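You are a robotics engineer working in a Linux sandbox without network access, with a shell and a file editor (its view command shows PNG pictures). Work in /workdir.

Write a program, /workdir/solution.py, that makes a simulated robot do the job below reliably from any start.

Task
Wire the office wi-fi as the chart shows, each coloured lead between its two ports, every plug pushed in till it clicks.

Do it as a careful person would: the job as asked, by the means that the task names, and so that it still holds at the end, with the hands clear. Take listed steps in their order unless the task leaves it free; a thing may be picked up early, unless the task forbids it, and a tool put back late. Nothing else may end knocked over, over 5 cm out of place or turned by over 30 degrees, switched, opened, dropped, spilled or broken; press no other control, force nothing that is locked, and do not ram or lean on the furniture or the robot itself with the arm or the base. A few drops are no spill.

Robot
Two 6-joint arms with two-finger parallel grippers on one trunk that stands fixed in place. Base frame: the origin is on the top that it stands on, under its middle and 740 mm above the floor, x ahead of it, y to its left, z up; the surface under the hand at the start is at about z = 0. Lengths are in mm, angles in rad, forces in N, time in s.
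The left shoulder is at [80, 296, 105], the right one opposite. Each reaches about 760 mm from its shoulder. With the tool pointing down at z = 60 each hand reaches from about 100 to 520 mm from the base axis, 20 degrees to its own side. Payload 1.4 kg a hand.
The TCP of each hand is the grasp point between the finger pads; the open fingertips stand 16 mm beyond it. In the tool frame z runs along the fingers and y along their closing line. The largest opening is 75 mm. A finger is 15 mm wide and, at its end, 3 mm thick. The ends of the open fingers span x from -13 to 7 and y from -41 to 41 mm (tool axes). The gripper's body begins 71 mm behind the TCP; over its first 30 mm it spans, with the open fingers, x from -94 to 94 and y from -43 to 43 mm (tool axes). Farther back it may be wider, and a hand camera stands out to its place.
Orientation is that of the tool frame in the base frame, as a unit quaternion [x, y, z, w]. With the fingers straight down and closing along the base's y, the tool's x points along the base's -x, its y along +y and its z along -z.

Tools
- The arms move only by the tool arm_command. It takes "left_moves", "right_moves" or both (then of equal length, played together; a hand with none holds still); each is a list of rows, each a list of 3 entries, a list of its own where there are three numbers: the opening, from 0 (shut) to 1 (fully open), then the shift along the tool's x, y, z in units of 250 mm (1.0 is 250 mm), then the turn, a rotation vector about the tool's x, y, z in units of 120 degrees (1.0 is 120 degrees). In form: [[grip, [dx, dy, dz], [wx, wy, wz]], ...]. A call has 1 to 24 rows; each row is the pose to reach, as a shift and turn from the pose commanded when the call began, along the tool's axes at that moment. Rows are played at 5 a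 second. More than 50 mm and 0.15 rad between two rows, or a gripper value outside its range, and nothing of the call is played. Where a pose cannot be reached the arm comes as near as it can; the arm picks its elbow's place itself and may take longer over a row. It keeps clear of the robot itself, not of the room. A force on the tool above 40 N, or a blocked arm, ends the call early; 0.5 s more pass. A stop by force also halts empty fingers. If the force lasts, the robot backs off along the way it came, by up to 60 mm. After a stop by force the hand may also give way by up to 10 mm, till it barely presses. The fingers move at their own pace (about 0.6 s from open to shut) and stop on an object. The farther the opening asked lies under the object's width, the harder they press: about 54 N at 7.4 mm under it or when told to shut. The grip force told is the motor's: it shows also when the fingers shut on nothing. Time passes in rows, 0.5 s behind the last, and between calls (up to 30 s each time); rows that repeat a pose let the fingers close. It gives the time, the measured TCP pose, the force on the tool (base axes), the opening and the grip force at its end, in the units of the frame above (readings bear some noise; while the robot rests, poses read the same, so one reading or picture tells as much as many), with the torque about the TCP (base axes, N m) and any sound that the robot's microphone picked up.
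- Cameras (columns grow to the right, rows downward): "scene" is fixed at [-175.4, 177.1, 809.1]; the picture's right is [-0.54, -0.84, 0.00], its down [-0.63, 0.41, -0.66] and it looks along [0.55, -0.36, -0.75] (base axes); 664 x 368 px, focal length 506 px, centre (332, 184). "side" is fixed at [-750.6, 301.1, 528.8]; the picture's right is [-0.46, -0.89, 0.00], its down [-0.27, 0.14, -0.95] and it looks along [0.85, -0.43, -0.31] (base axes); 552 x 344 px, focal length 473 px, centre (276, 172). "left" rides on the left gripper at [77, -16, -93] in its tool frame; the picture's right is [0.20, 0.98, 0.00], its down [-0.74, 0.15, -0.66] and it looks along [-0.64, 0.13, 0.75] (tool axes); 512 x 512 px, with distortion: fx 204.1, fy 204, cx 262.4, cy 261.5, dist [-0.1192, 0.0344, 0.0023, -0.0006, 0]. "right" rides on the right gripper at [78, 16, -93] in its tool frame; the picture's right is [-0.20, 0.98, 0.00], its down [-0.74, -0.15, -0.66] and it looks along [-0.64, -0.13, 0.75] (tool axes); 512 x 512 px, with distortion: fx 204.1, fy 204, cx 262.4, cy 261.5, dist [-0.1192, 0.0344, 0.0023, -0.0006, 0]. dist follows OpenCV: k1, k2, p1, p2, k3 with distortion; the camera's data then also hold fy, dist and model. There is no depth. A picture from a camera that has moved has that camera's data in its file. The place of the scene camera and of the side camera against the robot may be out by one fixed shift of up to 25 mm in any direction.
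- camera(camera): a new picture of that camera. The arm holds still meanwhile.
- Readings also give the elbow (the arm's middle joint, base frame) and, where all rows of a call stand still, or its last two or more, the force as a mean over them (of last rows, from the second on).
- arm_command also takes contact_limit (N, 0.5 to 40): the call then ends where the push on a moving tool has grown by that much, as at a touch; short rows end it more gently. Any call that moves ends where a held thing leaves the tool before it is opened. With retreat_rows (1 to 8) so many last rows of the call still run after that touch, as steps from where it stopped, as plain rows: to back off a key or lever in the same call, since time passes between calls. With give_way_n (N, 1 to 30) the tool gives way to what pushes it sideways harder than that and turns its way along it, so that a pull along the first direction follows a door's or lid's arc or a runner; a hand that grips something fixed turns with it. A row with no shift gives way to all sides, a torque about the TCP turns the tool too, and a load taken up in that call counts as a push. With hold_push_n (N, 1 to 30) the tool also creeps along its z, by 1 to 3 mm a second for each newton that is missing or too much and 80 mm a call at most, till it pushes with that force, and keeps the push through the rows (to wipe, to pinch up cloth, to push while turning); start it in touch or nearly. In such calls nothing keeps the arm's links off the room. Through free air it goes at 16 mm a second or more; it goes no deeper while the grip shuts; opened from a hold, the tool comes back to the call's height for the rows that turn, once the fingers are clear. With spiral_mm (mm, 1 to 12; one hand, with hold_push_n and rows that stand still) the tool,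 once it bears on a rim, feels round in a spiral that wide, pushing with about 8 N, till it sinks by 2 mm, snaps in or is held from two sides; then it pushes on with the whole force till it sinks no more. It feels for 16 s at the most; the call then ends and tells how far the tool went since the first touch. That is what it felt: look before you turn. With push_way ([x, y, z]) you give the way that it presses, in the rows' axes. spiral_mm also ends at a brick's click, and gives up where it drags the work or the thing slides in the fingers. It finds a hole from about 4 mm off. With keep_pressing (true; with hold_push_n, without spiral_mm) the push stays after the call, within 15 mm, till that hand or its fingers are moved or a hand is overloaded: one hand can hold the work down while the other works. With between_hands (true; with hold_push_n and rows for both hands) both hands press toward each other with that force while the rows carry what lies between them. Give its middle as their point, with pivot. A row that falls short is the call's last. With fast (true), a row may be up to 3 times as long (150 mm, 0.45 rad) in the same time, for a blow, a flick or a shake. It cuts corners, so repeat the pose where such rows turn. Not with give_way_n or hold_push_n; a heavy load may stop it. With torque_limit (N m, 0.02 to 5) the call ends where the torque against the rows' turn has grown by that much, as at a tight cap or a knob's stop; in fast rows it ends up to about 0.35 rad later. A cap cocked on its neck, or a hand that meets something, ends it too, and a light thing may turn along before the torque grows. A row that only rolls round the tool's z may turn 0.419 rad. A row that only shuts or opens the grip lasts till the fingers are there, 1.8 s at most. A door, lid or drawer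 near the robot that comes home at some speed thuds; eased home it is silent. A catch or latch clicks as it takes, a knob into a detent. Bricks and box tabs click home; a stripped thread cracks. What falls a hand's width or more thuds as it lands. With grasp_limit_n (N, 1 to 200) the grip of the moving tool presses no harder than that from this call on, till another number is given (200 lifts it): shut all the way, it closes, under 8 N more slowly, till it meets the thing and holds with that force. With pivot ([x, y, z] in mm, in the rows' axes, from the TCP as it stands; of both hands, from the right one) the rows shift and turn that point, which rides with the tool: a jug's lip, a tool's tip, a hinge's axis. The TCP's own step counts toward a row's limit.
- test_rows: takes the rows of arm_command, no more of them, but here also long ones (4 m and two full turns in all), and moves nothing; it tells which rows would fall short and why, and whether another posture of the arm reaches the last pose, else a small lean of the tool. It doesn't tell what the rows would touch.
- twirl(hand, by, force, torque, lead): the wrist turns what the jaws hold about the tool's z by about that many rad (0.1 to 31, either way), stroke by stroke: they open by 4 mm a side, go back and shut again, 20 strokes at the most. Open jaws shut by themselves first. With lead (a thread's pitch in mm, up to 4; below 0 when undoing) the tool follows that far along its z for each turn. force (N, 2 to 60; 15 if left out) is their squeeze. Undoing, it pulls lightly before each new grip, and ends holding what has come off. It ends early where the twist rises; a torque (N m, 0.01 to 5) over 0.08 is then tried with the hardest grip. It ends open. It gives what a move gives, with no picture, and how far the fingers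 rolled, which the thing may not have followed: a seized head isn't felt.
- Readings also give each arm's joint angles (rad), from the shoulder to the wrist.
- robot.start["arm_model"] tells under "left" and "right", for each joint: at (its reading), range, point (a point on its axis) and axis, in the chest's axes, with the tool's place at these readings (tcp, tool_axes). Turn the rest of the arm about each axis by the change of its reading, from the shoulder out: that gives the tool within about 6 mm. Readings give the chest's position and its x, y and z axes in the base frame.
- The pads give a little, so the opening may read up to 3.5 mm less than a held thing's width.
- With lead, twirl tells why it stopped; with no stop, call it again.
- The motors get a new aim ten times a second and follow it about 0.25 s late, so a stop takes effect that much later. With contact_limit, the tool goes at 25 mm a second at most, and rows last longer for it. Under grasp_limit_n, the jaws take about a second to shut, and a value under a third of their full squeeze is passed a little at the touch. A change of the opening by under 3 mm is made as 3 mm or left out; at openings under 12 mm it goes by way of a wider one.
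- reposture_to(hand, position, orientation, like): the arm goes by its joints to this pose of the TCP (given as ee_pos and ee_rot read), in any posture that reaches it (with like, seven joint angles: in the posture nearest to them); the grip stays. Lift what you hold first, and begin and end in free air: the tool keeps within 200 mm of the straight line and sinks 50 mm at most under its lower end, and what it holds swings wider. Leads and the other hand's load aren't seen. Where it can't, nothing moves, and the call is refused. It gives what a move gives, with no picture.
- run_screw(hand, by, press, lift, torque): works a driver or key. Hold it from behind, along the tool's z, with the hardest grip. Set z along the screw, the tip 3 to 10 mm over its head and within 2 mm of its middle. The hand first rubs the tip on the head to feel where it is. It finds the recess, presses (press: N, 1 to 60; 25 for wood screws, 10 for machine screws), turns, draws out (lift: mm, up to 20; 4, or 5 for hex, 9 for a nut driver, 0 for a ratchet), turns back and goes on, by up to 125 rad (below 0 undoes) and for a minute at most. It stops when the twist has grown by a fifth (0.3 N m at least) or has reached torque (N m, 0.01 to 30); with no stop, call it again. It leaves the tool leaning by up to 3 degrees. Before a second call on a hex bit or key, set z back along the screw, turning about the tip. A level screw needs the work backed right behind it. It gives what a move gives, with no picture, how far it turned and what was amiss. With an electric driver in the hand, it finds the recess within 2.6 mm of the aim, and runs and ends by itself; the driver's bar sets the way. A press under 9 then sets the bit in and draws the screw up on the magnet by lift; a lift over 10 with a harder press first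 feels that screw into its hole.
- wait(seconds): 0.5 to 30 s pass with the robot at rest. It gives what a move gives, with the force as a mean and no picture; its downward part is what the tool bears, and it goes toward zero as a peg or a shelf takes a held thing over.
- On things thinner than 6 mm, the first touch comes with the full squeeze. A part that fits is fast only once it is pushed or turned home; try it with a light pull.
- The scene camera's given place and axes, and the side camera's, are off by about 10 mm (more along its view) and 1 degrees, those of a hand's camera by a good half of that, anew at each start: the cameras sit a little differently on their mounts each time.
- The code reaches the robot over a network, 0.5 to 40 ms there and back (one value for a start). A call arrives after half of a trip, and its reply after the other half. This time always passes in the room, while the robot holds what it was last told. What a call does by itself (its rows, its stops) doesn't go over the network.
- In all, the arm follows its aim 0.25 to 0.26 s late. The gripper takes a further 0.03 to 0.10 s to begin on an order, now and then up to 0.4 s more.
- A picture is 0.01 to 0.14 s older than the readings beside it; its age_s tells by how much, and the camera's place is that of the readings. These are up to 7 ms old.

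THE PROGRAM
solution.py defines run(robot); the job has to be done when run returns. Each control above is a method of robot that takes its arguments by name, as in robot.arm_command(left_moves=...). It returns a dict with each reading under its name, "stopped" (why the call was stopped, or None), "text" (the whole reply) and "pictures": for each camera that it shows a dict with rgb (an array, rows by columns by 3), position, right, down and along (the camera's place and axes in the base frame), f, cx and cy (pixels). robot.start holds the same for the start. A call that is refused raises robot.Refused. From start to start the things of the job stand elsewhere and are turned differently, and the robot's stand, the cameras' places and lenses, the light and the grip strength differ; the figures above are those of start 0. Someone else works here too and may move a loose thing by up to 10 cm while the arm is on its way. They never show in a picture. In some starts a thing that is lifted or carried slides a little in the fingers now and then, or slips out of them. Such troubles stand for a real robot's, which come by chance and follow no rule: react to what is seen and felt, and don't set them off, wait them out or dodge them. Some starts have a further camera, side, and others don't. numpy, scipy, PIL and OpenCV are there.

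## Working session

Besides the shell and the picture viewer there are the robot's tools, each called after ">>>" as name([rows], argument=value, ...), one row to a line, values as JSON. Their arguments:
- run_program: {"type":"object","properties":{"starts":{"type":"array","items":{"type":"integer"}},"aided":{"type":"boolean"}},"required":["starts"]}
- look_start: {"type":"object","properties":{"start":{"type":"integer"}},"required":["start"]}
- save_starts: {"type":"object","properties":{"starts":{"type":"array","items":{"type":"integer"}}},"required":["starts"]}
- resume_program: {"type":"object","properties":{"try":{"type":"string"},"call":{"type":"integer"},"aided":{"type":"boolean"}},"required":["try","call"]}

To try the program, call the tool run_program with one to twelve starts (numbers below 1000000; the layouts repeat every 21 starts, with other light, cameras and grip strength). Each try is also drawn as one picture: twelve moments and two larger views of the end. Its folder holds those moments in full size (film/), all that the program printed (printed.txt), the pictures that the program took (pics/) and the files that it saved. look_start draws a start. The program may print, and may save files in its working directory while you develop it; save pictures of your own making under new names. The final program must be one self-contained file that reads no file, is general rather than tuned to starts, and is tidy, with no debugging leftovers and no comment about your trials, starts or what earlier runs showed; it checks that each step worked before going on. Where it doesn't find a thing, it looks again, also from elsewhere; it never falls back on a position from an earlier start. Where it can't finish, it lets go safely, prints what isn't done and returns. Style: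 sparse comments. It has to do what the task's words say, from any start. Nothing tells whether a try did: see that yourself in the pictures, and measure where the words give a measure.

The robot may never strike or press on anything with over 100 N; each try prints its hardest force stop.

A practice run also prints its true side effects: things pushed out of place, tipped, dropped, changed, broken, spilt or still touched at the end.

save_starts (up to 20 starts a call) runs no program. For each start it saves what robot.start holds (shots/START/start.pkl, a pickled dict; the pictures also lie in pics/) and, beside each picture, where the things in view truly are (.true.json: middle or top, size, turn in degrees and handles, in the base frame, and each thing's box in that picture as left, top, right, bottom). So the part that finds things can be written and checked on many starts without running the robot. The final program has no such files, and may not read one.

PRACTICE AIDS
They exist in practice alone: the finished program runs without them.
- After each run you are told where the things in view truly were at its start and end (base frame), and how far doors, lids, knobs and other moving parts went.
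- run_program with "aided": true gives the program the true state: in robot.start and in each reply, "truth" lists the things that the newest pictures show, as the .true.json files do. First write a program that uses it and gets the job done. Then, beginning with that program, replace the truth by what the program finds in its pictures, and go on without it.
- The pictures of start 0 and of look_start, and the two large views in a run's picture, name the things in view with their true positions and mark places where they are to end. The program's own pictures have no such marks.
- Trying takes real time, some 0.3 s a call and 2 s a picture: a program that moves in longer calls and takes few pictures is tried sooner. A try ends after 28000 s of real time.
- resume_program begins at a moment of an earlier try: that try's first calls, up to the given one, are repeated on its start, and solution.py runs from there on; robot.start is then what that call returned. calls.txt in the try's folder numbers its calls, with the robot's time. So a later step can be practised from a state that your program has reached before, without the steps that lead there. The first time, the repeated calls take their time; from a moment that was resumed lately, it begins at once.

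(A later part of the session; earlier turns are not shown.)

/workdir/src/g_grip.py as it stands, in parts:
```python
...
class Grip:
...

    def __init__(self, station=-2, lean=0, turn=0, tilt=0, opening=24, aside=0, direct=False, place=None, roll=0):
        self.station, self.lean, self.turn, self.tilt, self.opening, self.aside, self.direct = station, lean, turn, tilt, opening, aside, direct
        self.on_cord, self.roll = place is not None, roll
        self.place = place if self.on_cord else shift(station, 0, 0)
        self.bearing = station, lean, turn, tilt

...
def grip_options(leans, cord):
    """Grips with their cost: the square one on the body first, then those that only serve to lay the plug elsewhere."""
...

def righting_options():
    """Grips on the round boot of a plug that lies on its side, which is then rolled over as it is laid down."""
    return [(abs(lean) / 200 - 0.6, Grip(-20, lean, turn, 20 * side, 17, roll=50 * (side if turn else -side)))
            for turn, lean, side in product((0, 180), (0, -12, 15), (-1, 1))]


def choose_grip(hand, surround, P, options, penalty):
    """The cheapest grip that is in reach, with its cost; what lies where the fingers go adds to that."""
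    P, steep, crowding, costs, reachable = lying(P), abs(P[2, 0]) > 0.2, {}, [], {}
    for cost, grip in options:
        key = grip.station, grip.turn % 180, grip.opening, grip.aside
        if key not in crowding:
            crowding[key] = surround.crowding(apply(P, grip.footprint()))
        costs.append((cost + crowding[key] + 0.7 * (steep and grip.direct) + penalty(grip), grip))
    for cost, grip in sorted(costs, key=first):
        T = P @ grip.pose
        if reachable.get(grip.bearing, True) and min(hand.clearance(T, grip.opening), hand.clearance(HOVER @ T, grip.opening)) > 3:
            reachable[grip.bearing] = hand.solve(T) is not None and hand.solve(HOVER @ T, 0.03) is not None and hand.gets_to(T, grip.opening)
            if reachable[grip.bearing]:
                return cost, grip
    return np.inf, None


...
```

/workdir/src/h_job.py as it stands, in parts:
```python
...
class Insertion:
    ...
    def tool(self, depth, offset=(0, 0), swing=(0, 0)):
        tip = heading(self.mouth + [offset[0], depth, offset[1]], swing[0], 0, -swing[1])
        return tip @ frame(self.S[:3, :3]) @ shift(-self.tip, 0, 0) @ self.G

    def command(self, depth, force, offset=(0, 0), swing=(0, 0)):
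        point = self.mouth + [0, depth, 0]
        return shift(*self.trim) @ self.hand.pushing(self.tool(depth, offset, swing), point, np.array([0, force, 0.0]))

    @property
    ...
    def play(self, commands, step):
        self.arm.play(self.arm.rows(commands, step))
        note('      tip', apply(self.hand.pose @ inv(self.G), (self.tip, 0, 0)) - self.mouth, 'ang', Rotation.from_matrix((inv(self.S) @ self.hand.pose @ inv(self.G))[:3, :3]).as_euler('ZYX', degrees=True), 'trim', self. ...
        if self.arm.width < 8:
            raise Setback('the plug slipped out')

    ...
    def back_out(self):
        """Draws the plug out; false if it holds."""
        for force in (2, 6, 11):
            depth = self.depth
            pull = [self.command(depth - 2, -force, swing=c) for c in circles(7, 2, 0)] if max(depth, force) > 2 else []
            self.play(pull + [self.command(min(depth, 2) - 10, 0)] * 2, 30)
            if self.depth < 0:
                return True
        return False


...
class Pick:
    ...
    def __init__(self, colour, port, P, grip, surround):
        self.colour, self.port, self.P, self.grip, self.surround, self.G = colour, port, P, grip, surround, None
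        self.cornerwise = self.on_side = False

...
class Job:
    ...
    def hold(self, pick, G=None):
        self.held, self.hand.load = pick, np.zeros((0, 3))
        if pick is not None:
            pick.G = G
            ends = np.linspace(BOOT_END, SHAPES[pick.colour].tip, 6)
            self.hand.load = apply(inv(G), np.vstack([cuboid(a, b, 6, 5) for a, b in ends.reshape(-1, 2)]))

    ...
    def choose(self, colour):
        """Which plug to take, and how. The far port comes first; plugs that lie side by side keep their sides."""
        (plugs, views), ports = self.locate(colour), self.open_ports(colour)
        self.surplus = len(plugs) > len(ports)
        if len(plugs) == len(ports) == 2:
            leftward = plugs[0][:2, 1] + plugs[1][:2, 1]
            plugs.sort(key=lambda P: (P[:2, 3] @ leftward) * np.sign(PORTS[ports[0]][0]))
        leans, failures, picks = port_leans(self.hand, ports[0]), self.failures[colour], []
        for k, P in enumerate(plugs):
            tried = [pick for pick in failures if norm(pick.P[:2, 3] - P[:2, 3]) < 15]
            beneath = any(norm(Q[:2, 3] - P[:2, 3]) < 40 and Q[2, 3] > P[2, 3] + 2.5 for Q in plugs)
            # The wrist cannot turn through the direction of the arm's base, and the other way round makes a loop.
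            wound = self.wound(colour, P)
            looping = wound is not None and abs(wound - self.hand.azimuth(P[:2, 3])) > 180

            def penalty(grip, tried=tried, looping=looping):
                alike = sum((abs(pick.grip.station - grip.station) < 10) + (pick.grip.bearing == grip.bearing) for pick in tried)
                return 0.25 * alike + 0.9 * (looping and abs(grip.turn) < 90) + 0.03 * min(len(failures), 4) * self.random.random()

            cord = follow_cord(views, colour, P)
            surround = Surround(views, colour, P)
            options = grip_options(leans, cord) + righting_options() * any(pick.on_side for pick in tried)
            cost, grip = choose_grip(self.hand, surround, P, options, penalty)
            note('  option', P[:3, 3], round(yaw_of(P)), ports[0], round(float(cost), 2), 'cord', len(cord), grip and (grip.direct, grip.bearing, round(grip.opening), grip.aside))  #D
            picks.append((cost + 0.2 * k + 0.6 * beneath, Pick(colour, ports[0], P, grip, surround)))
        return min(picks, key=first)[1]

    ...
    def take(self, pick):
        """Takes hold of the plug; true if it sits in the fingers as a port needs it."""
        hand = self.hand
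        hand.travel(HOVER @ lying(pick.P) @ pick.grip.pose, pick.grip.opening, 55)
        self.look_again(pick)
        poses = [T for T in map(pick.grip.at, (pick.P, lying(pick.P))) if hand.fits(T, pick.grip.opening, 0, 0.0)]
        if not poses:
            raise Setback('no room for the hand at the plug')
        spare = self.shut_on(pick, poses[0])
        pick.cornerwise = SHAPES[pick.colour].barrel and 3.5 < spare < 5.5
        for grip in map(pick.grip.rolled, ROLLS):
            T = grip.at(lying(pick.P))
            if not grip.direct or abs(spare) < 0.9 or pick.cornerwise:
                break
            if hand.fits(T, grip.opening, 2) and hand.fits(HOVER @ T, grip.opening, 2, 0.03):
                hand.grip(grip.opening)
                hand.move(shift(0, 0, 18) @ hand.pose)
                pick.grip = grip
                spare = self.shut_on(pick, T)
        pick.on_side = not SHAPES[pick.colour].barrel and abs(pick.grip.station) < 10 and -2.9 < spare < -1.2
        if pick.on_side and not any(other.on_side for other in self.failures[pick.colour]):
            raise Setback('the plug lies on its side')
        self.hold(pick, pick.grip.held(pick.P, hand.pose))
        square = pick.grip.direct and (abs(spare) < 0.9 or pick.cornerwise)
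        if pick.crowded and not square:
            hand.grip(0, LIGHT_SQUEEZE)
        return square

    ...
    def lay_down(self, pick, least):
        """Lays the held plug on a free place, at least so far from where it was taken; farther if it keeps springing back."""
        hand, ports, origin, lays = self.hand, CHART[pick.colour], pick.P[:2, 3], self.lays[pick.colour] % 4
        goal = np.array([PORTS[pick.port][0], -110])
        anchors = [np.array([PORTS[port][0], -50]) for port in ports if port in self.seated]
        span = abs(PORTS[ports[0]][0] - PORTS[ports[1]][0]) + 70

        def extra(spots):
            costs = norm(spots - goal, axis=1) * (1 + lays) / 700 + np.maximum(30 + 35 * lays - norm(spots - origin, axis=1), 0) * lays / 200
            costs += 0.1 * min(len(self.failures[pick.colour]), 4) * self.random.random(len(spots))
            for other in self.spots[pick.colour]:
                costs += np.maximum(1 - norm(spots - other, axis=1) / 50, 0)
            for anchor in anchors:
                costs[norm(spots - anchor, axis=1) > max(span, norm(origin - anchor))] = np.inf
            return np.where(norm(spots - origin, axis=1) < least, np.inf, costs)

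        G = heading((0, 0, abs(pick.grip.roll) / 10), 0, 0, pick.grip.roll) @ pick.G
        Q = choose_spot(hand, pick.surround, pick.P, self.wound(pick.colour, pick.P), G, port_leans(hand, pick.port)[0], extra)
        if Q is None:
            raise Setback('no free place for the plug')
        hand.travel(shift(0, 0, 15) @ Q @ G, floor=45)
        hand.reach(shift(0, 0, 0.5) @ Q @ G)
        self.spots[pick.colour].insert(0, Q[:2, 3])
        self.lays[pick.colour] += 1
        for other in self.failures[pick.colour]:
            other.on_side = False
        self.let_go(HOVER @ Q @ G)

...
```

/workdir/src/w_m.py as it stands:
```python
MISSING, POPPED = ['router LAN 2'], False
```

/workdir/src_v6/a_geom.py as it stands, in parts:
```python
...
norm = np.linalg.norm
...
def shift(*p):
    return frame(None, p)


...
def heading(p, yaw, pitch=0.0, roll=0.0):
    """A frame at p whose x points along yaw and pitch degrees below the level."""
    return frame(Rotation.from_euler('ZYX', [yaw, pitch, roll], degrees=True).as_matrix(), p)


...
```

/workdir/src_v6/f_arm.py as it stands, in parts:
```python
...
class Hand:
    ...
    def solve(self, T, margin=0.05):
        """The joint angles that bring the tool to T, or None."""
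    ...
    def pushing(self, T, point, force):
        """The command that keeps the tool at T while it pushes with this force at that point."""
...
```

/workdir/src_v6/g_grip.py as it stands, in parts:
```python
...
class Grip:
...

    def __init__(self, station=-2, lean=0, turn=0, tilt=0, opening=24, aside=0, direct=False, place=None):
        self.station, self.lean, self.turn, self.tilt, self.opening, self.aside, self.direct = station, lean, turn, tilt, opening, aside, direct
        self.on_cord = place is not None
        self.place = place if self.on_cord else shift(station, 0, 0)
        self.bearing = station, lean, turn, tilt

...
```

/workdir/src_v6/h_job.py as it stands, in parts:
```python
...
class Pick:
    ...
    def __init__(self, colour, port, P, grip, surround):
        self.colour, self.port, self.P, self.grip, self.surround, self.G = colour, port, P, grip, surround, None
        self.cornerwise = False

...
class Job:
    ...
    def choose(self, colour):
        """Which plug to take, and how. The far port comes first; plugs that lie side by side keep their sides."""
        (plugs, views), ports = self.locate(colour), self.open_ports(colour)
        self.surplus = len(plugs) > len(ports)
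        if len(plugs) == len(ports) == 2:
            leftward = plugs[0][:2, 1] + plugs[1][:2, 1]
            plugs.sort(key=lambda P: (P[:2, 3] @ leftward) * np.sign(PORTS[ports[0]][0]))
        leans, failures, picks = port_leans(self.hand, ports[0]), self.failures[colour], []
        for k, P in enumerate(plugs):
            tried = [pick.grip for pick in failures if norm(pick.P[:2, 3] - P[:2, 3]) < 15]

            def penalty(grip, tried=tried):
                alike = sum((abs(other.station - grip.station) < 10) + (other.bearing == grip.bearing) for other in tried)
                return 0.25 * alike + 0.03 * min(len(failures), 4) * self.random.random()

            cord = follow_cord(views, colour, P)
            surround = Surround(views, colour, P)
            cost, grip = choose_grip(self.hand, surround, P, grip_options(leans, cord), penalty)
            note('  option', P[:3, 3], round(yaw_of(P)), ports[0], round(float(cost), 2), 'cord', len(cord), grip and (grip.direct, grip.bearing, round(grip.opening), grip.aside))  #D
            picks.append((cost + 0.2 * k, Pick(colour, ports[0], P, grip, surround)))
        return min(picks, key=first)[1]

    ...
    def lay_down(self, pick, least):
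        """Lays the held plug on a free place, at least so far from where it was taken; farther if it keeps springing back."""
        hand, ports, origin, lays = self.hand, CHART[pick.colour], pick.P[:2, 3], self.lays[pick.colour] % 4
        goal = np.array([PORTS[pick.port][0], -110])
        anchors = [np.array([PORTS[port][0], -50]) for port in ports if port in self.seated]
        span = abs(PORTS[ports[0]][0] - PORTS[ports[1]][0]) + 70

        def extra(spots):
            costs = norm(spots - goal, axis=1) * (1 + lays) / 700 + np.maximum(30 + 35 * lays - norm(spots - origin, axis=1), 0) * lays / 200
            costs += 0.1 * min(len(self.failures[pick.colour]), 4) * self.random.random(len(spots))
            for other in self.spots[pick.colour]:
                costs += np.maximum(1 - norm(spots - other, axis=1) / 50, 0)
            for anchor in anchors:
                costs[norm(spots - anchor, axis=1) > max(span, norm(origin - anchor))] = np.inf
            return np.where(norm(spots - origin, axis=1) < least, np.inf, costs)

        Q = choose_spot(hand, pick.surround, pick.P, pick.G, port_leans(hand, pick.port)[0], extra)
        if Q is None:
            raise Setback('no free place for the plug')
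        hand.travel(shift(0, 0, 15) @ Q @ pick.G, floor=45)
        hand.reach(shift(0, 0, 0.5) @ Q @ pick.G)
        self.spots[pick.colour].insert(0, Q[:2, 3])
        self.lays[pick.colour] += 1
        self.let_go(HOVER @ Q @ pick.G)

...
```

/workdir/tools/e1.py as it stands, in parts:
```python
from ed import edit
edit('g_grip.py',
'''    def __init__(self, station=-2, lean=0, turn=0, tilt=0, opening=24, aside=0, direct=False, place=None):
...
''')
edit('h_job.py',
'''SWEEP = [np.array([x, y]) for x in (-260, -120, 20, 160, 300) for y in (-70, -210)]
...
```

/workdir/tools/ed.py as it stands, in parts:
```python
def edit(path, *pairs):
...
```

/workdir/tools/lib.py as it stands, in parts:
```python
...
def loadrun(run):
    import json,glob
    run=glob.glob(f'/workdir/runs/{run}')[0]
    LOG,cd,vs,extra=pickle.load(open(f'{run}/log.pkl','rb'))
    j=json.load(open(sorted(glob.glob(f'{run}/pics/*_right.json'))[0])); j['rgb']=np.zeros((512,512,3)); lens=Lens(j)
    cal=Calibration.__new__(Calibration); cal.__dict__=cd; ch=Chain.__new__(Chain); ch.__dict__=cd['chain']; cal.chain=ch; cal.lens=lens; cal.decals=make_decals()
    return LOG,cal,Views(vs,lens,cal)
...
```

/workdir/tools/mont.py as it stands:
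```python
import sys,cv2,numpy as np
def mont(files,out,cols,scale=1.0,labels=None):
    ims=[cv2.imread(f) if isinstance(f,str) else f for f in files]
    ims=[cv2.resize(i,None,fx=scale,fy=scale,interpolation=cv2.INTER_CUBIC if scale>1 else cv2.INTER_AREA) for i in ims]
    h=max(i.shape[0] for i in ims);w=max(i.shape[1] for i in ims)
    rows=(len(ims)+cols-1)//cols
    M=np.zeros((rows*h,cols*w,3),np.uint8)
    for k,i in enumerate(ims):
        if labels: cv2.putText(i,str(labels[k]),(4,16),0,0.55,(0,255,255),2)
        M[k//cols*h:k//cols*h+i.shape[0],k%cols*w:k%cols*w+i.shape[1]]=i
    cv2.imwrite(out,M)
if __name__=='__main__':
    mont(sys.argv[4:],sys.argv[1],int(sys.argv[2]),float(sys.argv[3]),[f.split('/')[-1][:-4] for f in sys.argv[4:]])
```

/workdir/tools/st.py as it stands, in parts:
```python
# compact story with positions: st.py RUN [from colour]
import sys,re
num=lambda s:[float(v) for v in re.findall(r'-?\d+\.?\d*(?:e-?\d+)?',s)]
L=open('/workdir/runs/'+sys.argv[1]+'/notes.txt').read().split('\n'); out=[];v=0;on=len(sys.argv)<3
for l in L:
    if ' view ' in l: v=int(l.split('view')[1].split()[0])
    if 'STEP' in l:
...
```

View /workdir/view/a.png

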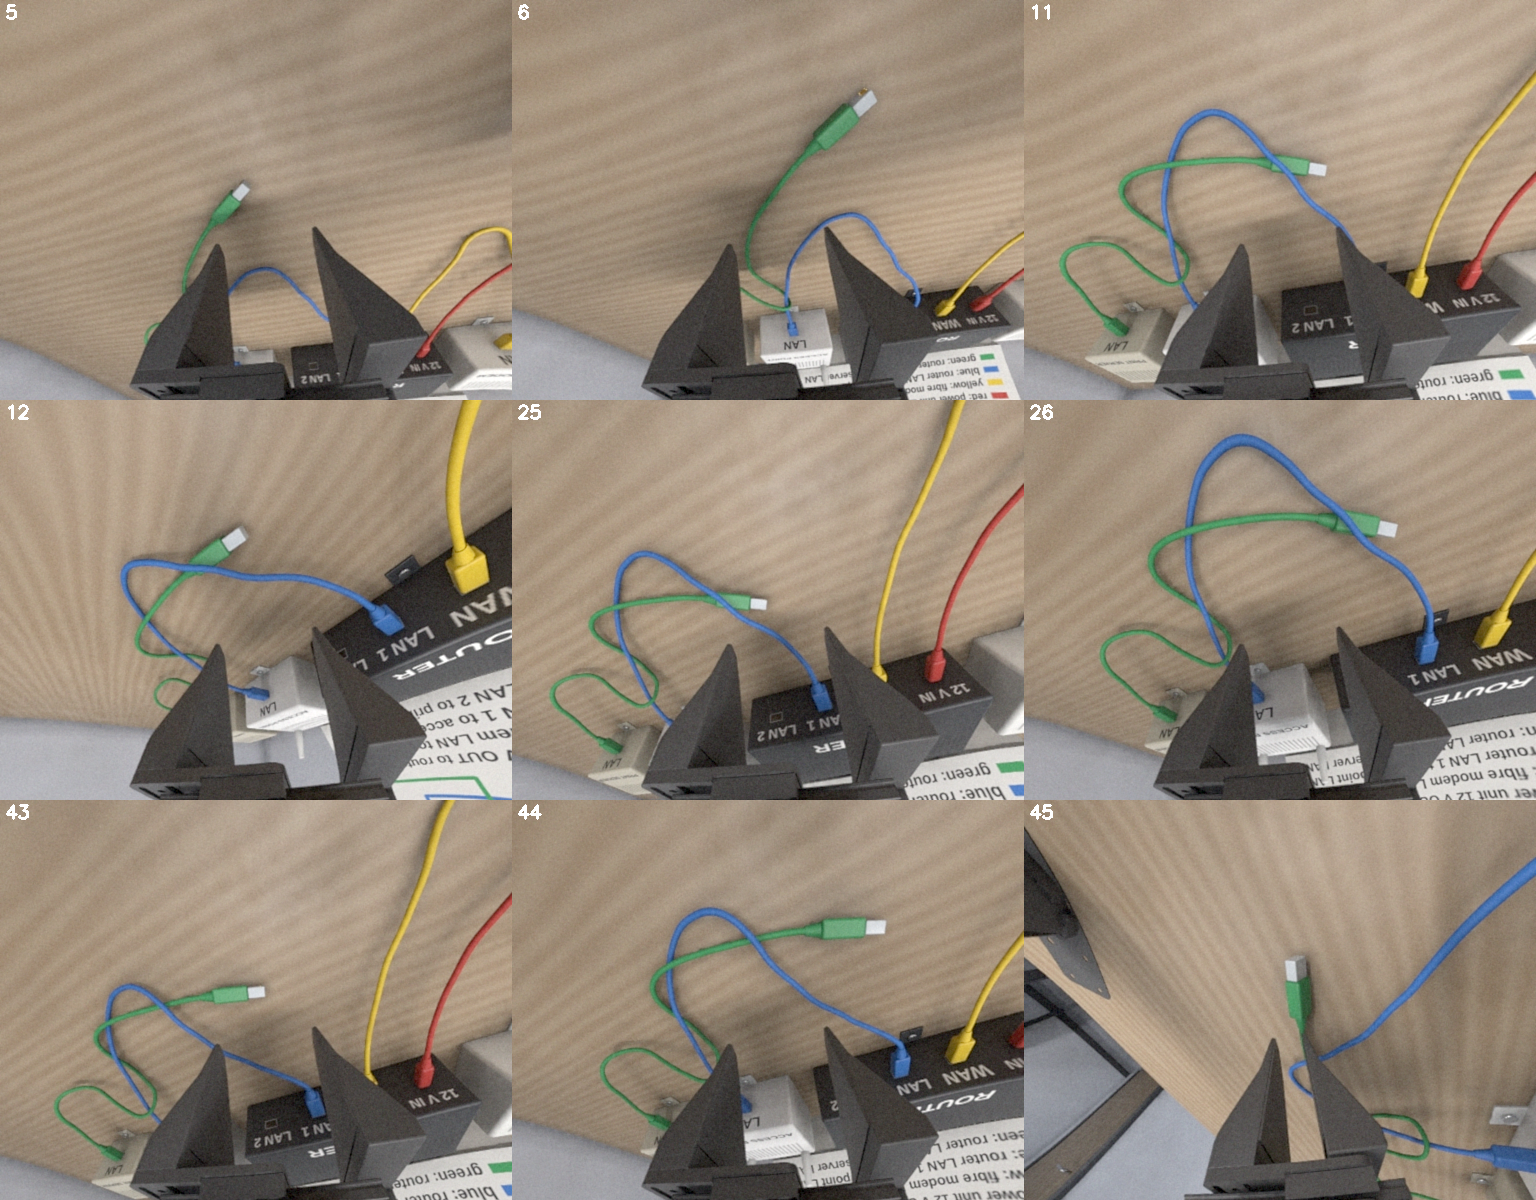

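```bash
cd /workdir/tools; cat > e2.py <<'E'
from ed import edit
edit('g_grip.py',
', place=None, roll=0):', ', place=None):',
'        self.on_cord, self.roll = place is not None, roll\n','        self.on_cord = place is not None\n',
('def righting_options','def choose_grip'),'')
edit('h_job.py',
'self.cornerwise = self.on_side = False','self.cornerwise = False',
'''            tried = [pick for pick in failures''','''            tried = [pick.grip for pick in failures''',
'''sum((abs(pick.grip.station - grip.station) < 10) + (pick.grip.bearing == grip.bearing) for pick in tried)''',
'''sum((abs(other.station - grip.station) < 10) + (other.bearing == grip.bearing) for other in tried)''',
'''            options = grip_options(leans, cord) + righting_options() * any(pick.on_side for pick in tried)
            cost, grip = choose_grip(self.hand, surround, P, options, penalty)
''','''            cost, grip = choose_grip(self.hand, surround, P, grip_options(leans, cord), penalty)
''',
('        pick.on_side = not','        self.hold(pick, pick.grip.held'),'',
'''        G = heading((0, 0, abs(pick.grip.roll) / 10), 0, 0, pick.grip.roll) @ pick.G
''','',
'pick.P), G, port_leans','pick.P), pick.G, port_leans',
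'@ Q @ G','@ Q @ pick.G',
'''        for other in self.failures[pick.colour]:
            other.on_side = False
''','')
E
python e2.py; rm ../src/w_m.py; diff ../src/h_job.py ../src_v6/h_job.py; cd ../runs; for r in 031_start180 030_start138 031_start159 030_start144 028_start117; do echo "== $r"; python ../tools/st.py $r | cut -c1-500; grep -nE "SETBACK|stopped|out of reach" $r/notes.txt | cut -c1-220; done
```

```text
86c86
< SWEEP = [np.array(spot) for spot in [*product((-260, -120, 20, 160, 300), (-70, -210)), (140, -340), (280, -340)]]
---
> SWEEP = [np.array([x, y]) for x in (-260, -120, 20, 160, 300) for y in (-70, -210)]
194,201d193
<     def wound(self, colour, P):
<         """The heading of a lead's last plug, counted so that it makes no loop; None where there is slack for one."""
<         far, near = (PORTS[port][0] for port in CHART[colour])
<         if abs(far - near) < 200 or self.open_ports(colour) != list(CHART[colour][1:]) or self.lays[colour] > 3:
<             return None
<         middle = 90 + 70 * np.sign(far)
<         return middle + wrap(yaw_of(P) - middle)
< 
212,215d203
<             beneath = any(norm(Q[:2, 3] - P[:2, 3]) < 40 and Q[2, 3] > P[2, 3] + 2.5 for Q in plugs)
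<             # The wrist cannot turn through the direction of the arm's base, and the other way round makes a loop.
<             wound = self.wound(colour, P)
<             looping = wound is not None and abs(wound - self.hand.azimuth(P[:2, 3])) > 180
217c205
<             def penalty(grip, tried=tried, looping=looping):
---
>             def penalty(grip, tried=tried):
219c207
<                 return 0.25 * alike + 0.9 * (looping and abs(grip.turn) < 90) + 0.03 * min(len(failures), 4) * self.random.random()
---
>                 return 0.25 * alike + 0.03 * min(len(failures), 4) * self.random.random()
225c213
<             picks.append((cost + 0.2 * k + 0.6 * beneath, Pick(colour, ports[0], P, grip, surround)))
---
>             picks.append((cost + 0.2 * k, Pick(colour, ports[0], P, grip, surround)))
277a266
>         self.look()  #D
311c300
<         Q = choose_spot(hand, pick.surround, pick.P, self.wound(pick.colour, pick.P), pick.G, port_leans(hand, pick.port)[0], extra)
---
>         Q = choose_spot(hand, pick.surround, pick.P, pick.G, port_leans(hand, pick.port)[0], extra)
362a352
>         self.look()  #D
== 031_start180
| R1 (-97,-144,6)-20 g-11/16 w11 OK | Y10 (-30,-46,6)-32 g0/0 w12 >(29,-91)11/-18 | Y13 (28,-91,5)4 g-11/0 w12 OK | Y17 (-22,-90,5)17 g-11/0 w12 OK | R21 (-220,-145,7)0 g0/0 w10 >(-70,-100)9/9 | R25 (-74,-104,8)10 g-11/0 w14 OK | G28 (87,-187,8)-168 g0/180 w12 >(27,-82)131/151 | G31 (26,-85,6)162 g-12/0 w12 !a pose is out of reac >(26,-85)132/152 !in recovery arm w | G35 (71,-235,7)-177 g0/180 w12 >(101,-130)128/138 | G38 (100,-133,6)150 g-12/8 w12 OK | B44 (63,-62,6)155 g-11/0 w13 OK | B48 (130
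152:[83]         arm 18 t 151.5 w 12.9 heard: snap stopped in row 9 (right hand): the arm was blocked; the commanded pose is now the measured one
253:[138]         arm 18 t 269.7 w 11.0 heard: snap stopped in row 9 (right hand): the arm was blocked; the commanded pose is now the measured one
337:[179] SETBACK a pose is out of reach
340:[180]         arm 18 t 342.9 w 15.3 stopped in row 7 (right hand): the force on the tool passed its limit at 40 N (the readings are from after the stop); the commanded pose is now the me
343:[182]         arm 22 t 345.2 w 15.9 stopped in row 6 (right hand): the force on the tool passed its limit at 43 N (the readings are from after the stop); the commanded pose is now the me
345:[183] SETBACK in recovery the arm was stopped on its way
562:[295]         arm 18 t 590.6 w 12.8 stopped in row 9 (right hand): the arm was blocked; the commanded pose is now the measured one
== 030_start138
| R1 (-97,-144,5)-21 g-10/16 w11 OK | Y9 (-31,-46,7)-33 g0/0 w13 >(-1,-91)36/-13 | Y12 (-27,-77,6)3 g-11/0 w12 !plug did not go h >(-27,-137)12/-7 | Y16 (-24,-136,6)14 g-19/180 w12 >(-84,-76)31/41 | Y19 (-60,-98,10)-34 g-10/24 w16 >(74,-113)-22/-22 | Y22 (-66,-60,6)81 g-11/0 w12 OK | Y27 (-21,-108,8)-54 g0/180 w13 >(38,-93)8/-22 | Y31 (-60,-44,8)-19 g0/0 w13 >(-15,-104)30/-9 | Y35 (-21,-103,8)-32 g-10/8 w12 OK | R39 (-238,-198,5)-24 g6/180 w11 >(-103,-63)14/14 | R43 (-105,-66,11)20 g0/180 w15 >(
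115:[62]         arm 18 t 125.7 w 12.8 stopped in row 9 (right hand): the arm was blocked (hand on something outside); the commanded pose is now the measured one
119:[64]         arm 23 t 129.2 w 12.6 stopped in row 12 (right hand): the arm was blocked (hand on something outside); the commanded pose is now the measured one
123:[66]         arm 24 t 133.0 w 12.6 stopped in row 13 (right hand): the arm was blocked (hand on something outside); the commanded pose is now the measured one
127:[68]         arm 23 t 136.6 w 12.6 stopped in row 12 (right hand): the arm was blocked (hand on something outside); the commanded pose is now the measured one
131:[70]         arm 23 t 140.1 w 12.6 stopped in row 12 (right hand): the arm was blocked (hand on something outside); the commanded pose is now the measured one
135:[72]         arm 23 t 143.6 w 12.6 stopped in row 11 (right hand): the arm was blocked (hand on something outside); the commanded pose is now the measured one
139:[74]         arm 24 t 147.5 w 12.6 stopped in row 14 (right hand): the arm was blocked (hand on something outside); the commanded pose is now the measured one
147:[77] SETBACK the plug did not go home
246:[132]         arm 18 t 233.8 w 12.8 heard: snap stopped in row 9 (right hand): the arm was blocked; the commanded pose is now the measured one
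342:[187]         arm 23 t 310.4 w 12.6 heard: snap stopped in row 12 (right hand): the arm was blocked; the commanded pose is now the measured one
517:[284]         arm 18 t 483.9 w 10.7 stopped in row 8 (right hand): the arm was blocked; the commanded pose is now the measured one
521:[286]         arm 23 t 487.4 w 10.7 stopped in row 12 (right hand): the arm was blocked; the commanded pose is now the measured one
525:[288]         arm 24 t 491.2 w 10.7 heard: snap stopped in row 13 (right hand): the arm was blocked; the commanded pose is now the measured one
== 031_start159
| R1 (-97,-144,6)-20 g-10/16 w10 OK | Y9 (-30,-46,6)-32 g0/0 w13 >(29,-91)11/-18 | Y12 (27,-91,5)3 g-11/0 w13 OK | Y16 (-26,-92,6)16 g-11/0 w13 OK | R20 (-223,-144,6)3 g0/0 w11 >(-73,-99)10/10 | R24 (-78,-103,10)10 g-11/0 w15 OK | G27 (87,-187,6)-168 g0/180 w13 >(27,-82)131/151 | G30 (26,-82,6)160 g-12/0 w12 OK | B34 (62,-62,6)155 g-11/0 w13 OK | B39 (129,-55,5)148 g-11/0 w13 OK | G45 (71,-234,7)-178 g0/180 w13 >(41,-144)126/145 | G48 (42,-145,6)157 g-11/0 w13 OK
148:[80]         arm 18 t 151.5 w 13.0 heard: snap stopped in row 9 (right hand): the arm was blocked; the commanded pose is now the measured one
223:[118]         arm 18 t 221.3 w 15.4 heard: snap stopped in row 9 (right hand): the arm was blocked; the commanded pose is now the measured one
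== 030_start144
| R1 (-28,-159,5)2 g-10/0 w11 OK | Y9 (-122,-62,6)-15 g-10/8 w12 OK | Y13 (-141,-97,6)6 g-11/0 w12 OK | R17 (-60,-196,6)12 g-11/0 w10 OK | G21 (167,-123,7)-168 g0/180 w12 >(17,-93)-239/-200 | G24 (0,-97,6)174 g-11/16 w12 !plug did not go h >(14,-67)133/152 !in recovery a pose is | G28 (68,-229,6)-155 g0/180 w12 >(23,-109)119/149 | G32 (19,-108,6)157 g-11/0 w12 OK | B36 (134,-77,6)147 g-10/0 w12 !plug did not go h >(149,-77)99/128 | B41 (119,-118,5)143 g-10/0 w12 OK | B45 (139,-63,5)149 g-10/0 w1
83:[44]         arm 23 t 88.4 w 12.9 heard: snap stopped in row 13 (right hand): the arm was blocked; the commanded pose is now the measured one
121:[63]         arm 18 t 120.0 w 12.9 heard: snap stopped in row 9 (right hand): the arm was blocked; the commanded pose is now the measured one
161:[81]         arm 23 t 150.7 w 10.7 heard: snap stopped in row 12 (right hand): the arm was blocked; the commanded pose is now the measured one
247:[121] SETBACK the plug did not go home
250:[122]         arm 17 t 229.7 w 14.8 stopped in row 7 (right hand): the force on the tool passed its limit at 40 N (the readings are from after the stop); the commanded pose is now the me
252:[123] SETBACK in recovery a pose is out of reach
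382:[184] SETBACK the plug did not go home
== 028_start117
| R1 (-97,-144,6)-20 g-11/16 w10 OK | Y9 (-31,-46,6)-32 g0/0 w12 >(-1,-91)36/-12 | Y12 (-2,-91,5)22 g-11/0 w12 OK | Y16 (-38,-84,5)20 g-11/0 w12 OK | R20 (-220,-147,6)0 g0/0 w11 >(-100,-102)9/9 | R24 (-107,-108,9)15 g0/180 w11 >(-77,-78)21/21 | R27 (-85,-73,9)27 g-11/0 w11 OK | G31 (86,-187,6)-168 g0/180 w12 >(26,-82)131/151 | G34 (26,-85,6)161 g-12/0 w12 OK | B38 (63,-62,6)155 g-11/0 w12 OK | B42 (131,-55,5)149 g-11/0 w12 OK | G48 (70,-235,7)-178 g0/180 w12 >(40,-130)137/147 | G51 (39,-131,5)14
141:[77]         arm 18 t 134.6 w 12.9 heard: snap stopped in row 9 (right hand): the arm was blocked; the commanded pose is now the measured one
237:[128]         arm 23 t 211.2 w 11.1 heard: snap stopped in row 12 (right hand): the arm was blocked; the commanded pose is now the measured one
389:[207]         arm 18 t 352.5 w 12.9 heard: snap stopped in row 9 (right hand): the arm was blocked; the commanded pose is now the measured one
450:[240]         arm 18 t 402.2 w 12.9 stopped in row 9 (right hand): the arm was blocked; the commanded pose is now the measured one
454:[242]         arm 23 t 405.9 w 12.9 stopped in row 12 (right hand): the arm was blocked; the commanded pose is now the measured one
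458:[244]         arm 24 t 409.9 w 12.9 heard: snap stopped in row 14 (right hand): the arm was blocked; the commanded pose is now the measured one
```

```bash
cd /workdir/runs; sed -n 326,348p 031_start180/notes.txt | cut -c1-210; echo; sed -n 238,254p 030_start144/notes.txt | cut -c1-210; cd ../tools; cat > j.py <<'E'
from lib import *
LOG,cal,V=loadrun(sys.argv[1])
for k in range(int(sys.argv[2]),int(sys.argv[3])):
    n,kw,r=LOG[k]
    if n!='camera': print(k+1,n[:4],r['right_ee_pos'],r['right_joint angles'],r['right_force'],r['right_width'])
E
python j.py 031_start180 174 184; python j.py 030_start144 116 124
```

```text
[176]       tip [-0.48  6.79  0.77] ang [0.04 3.97 0.53] trim [ 1.3  -0.85  4.07]
[176]   pressed 26 (0, 3.5)
[177]         arm 14 t 333.5 w 12.7
[177]       tip [-0.63  9.55  0.24] ang [ 0.4  -3.01  0.56] trim [ 1.3  -0.85  4.07]
[177]   pressed 26 (0, -3.5)
[178]         arm 14 t 336.9 w 12.7
[178]       tip [ 0.09  8.81 -0.21] ang [3.02 0.07 1.34] trim [ 1.3  -0.85  4.07]
[178]   pressed 27 (3, 0)
[179]         arm 16 t 340.7 w 12.7
[179]       tip [-0.57 12.32  0.19] ang [-2.26 -0.12  0.55] trim [ 1.3  -0.85  4.07]
[179]   pressed 27 (-3, 0)
[179] SETBACK a pose is out of reach
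[179]   spot [ 26.76 -85.01] yaw 132 swing 84 rests 152 cost 1.32
[179]   travel [ 34.78 -93.85  33.35 132.21  37.69  -0.  ]
[180]         arm 18 t 342.9 w 15.3 stopped in row 7 (right hand): the force on the tool passed its limit at 40 N (the readings are from after the stop); the commanded pose is now the me
[181]         rep 0 t 343.6 w 15.3
[181]   travel [ 38.12 -88.66  19.35 162.21  37.69  -0.  ]
[182]         arm 22 t 345.2 w 15.9 stopped in row 6 (right hand): the force on the tool passed its limit at 43 N (the readings are from after the stop); the commanded pose is now the me
[183]         rep 0 t 346.0 w 15.8
[183] SETBACK in recovery the arm was stopped on its way
[184]         arm 2 t 347.1 w 23.8
[184] STEP green
[184]   travel [  64.8  -207.46   75.     83.9     0.      0.  ]

[118]   pressed 27 (-3, 0)
[119]         arm 21 t 221.7 w 12.9
[119]       tip [-0.92  7.53  0.57] ang [0.18 7.23 0.61] trim [ 1.15 -0.73  1.27]
[119]   pressed 28 (0, 7)
[120]         arm 14 t 225.1 w 12.6
[120]       tip [-1.23  6.29  0.15] ang [-0.22 -5.88  0.55] trim [ 1.15 -0.73  1.27]
[120]   pressed 28 (0, -7)
[121]         arm 10 t 227.6 w 12.6
[121]       tip [ 2.08 -0.02  0.46] ang [ 0.46 -1.08 -0.28] trim [ 1.15 -0.73  1.27]
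[121] SETBACK the plug did not go home
[121]   spot [ 14.59 -67.35] yaw 133 swing 85 rests 152 cost 1.44
[121]   travel [ 22.65 -76.    32.25 133.    34.54   0.  ]
[122]         arm 17 t 229.7 w 14.8 stopped in row 7 (right hand): the force on the tool passed its limit at 40 N (the readings are from after the stop); the commanded pose is now the me
[123]         rep 0 t 230.4 w 14.8
[123] SETBACK in recovery a pose is out of reach
[124]         arm 2 t 231.5 w 22.9
[124] STEP green
175 arm_ [611.3, -359.5, 54.0] [-0.209, 0.925, 0.0, 0.826, 0.969, 1.04, -0.838] [-1.3, 0.1, -0.8] 12.7
176 arm_ [614.1, -355.8, 56.2] [-0.185, 1.009, 0.0, 0.641, 1.103, 1.093, -0.84] [5.9, -1.9, 3.6] 12.7
177 arm_ [615.0, -355.1, 51.6] [-0.215, 0.894, 0.0, 0.915, 0.874, 0.986, -0.834] [0.8, -1.5, 0.9] 12.7
178 arm_ [616.8, -357.0, 53.0] [-0.209, 1.012, 0.0, 0.663, 1.077, 1.005, -0.894] [-6.8, 1.2, -1.3] 12.7
179 arm_ [616.4, -351.4, 53.5] [-0.192, 0.908, 0.0, 0.867, 0.906, 1.051, -0.78] [2.9, -1.8, 0.3] 12.7
180 arm_ [612.9, -347.7, 56.5] [-0.124, 0.621, 0.0, 1.435, 0.356, 1.271, -0.731] [-4.1, -1.0, -2.9] 15.3
181 repo [613.2, -348.9, 56.3] [-0.126, 0.625, 0.0, 1.428, 0.365, 1.271, -0.735] [1.3, -1.3, -0.1] 15.3
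182 arm_ [611.1, -346.7, 57.4] [-0.106, 0.553, 0.0, 1.597, 0.162, 1.323, -0.735] [-4.2, -1.1, -2.4] 15.9
183 repo [611.5, -347.8, 56.9] [-0.11, 0.557, 0.0, 1.592, 0.169, 1.318, -0.74] [2.0, -1.6, -0.5] 15.8
184 arm_ [611.5, -347.6, 56.9] [-0.11, 0.557, 0.0, 1.592, 0.169, 1.316, -0.74] [-0.3, -0.2, -0.1] 23.8
117 arm_ [581.7, -389.9, 49.4] [-0.262, 0.901, 0.0, 0.857, 1.091, 1.054, -1.066] [-1.4, -0.4, 1.7] 12.9
118 arm_ [579.6, -387.2, 49.8] [-0.251, 0.824, 0.0, 0.997, 0.965, 1.093, -0.953] [-0.1, -0.4, -0.6] 12.6
119 arm_ [582.2, -387.1, 54.4] [-0.22, 0.97, 0.0, 0.684, 1.218, 1.182, -1.005] [0.7, -3.4, 1.4] 12.9
120 arm_ [579.7, -389.6, 46.0] [-0.29, 0.78, 0.0, 1.121, 0.85, 0.976, -1.004] [-5.0, 0.0, 0.6] 12.6
121 arm_ [579.0, -393.8, 49.8] [-0.274, 0.824, 0.0, 1.004, 0.969, 1.047, -1.037] [5.3, 0.8, 0.6] 12.6
122 arm_ [571.6, -384.5, 57.6] [-0.192, 0.496, 0.0, 1.611, 0.354, 1.285, -0.881] [-1.3, -0.1, -3.1] 14.8
123 repo [571.7, -385.2, 57.3] [-0.192, 0.496, 0.0, 1.611, 0.353, 1.286, -0.88] [0.8, -0.6, -1.0] 14.8
124 arm_ [571.6, -384.8, 57.3] [-0.192, 0.496, 0.0, 1.611, 0.353, 1.286, -0.878] [-0.1, -0.2, 0.4] 22.9
```

```bash
cd /workdir/tools; cat > e3.py <<'E'
from ed import edit
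edit('h_job.py',
'''        point = self.mouth + [0, depth, 0]
        return shift(*self.trim) @ self.hand.pushing(self.tool(depth, offset, swing), point, np.array([0, force, 0.0]))
''','''        T = self.tool(depth, offset, swing)
        if norm(swing) > 1 and self.hand.solve(T, -0.02) is None:
            return self.command(depth, force, offset, np.multiply(swing, 0.5))
        return shift(*self.trim) @ self.hand.pushing(T, self.mouth + [0, depth, 0], np.array([0, force, 0.0]))
''',
'''            if self.depth < 0:
                return True
''','''            if self.depth < -4:
                self.play([self.command(min(self.depth, -20), 0)], 10)
                return True
''')
E
python e3.py; ./build.sh z_dev.py
```

```text
built 2086
```

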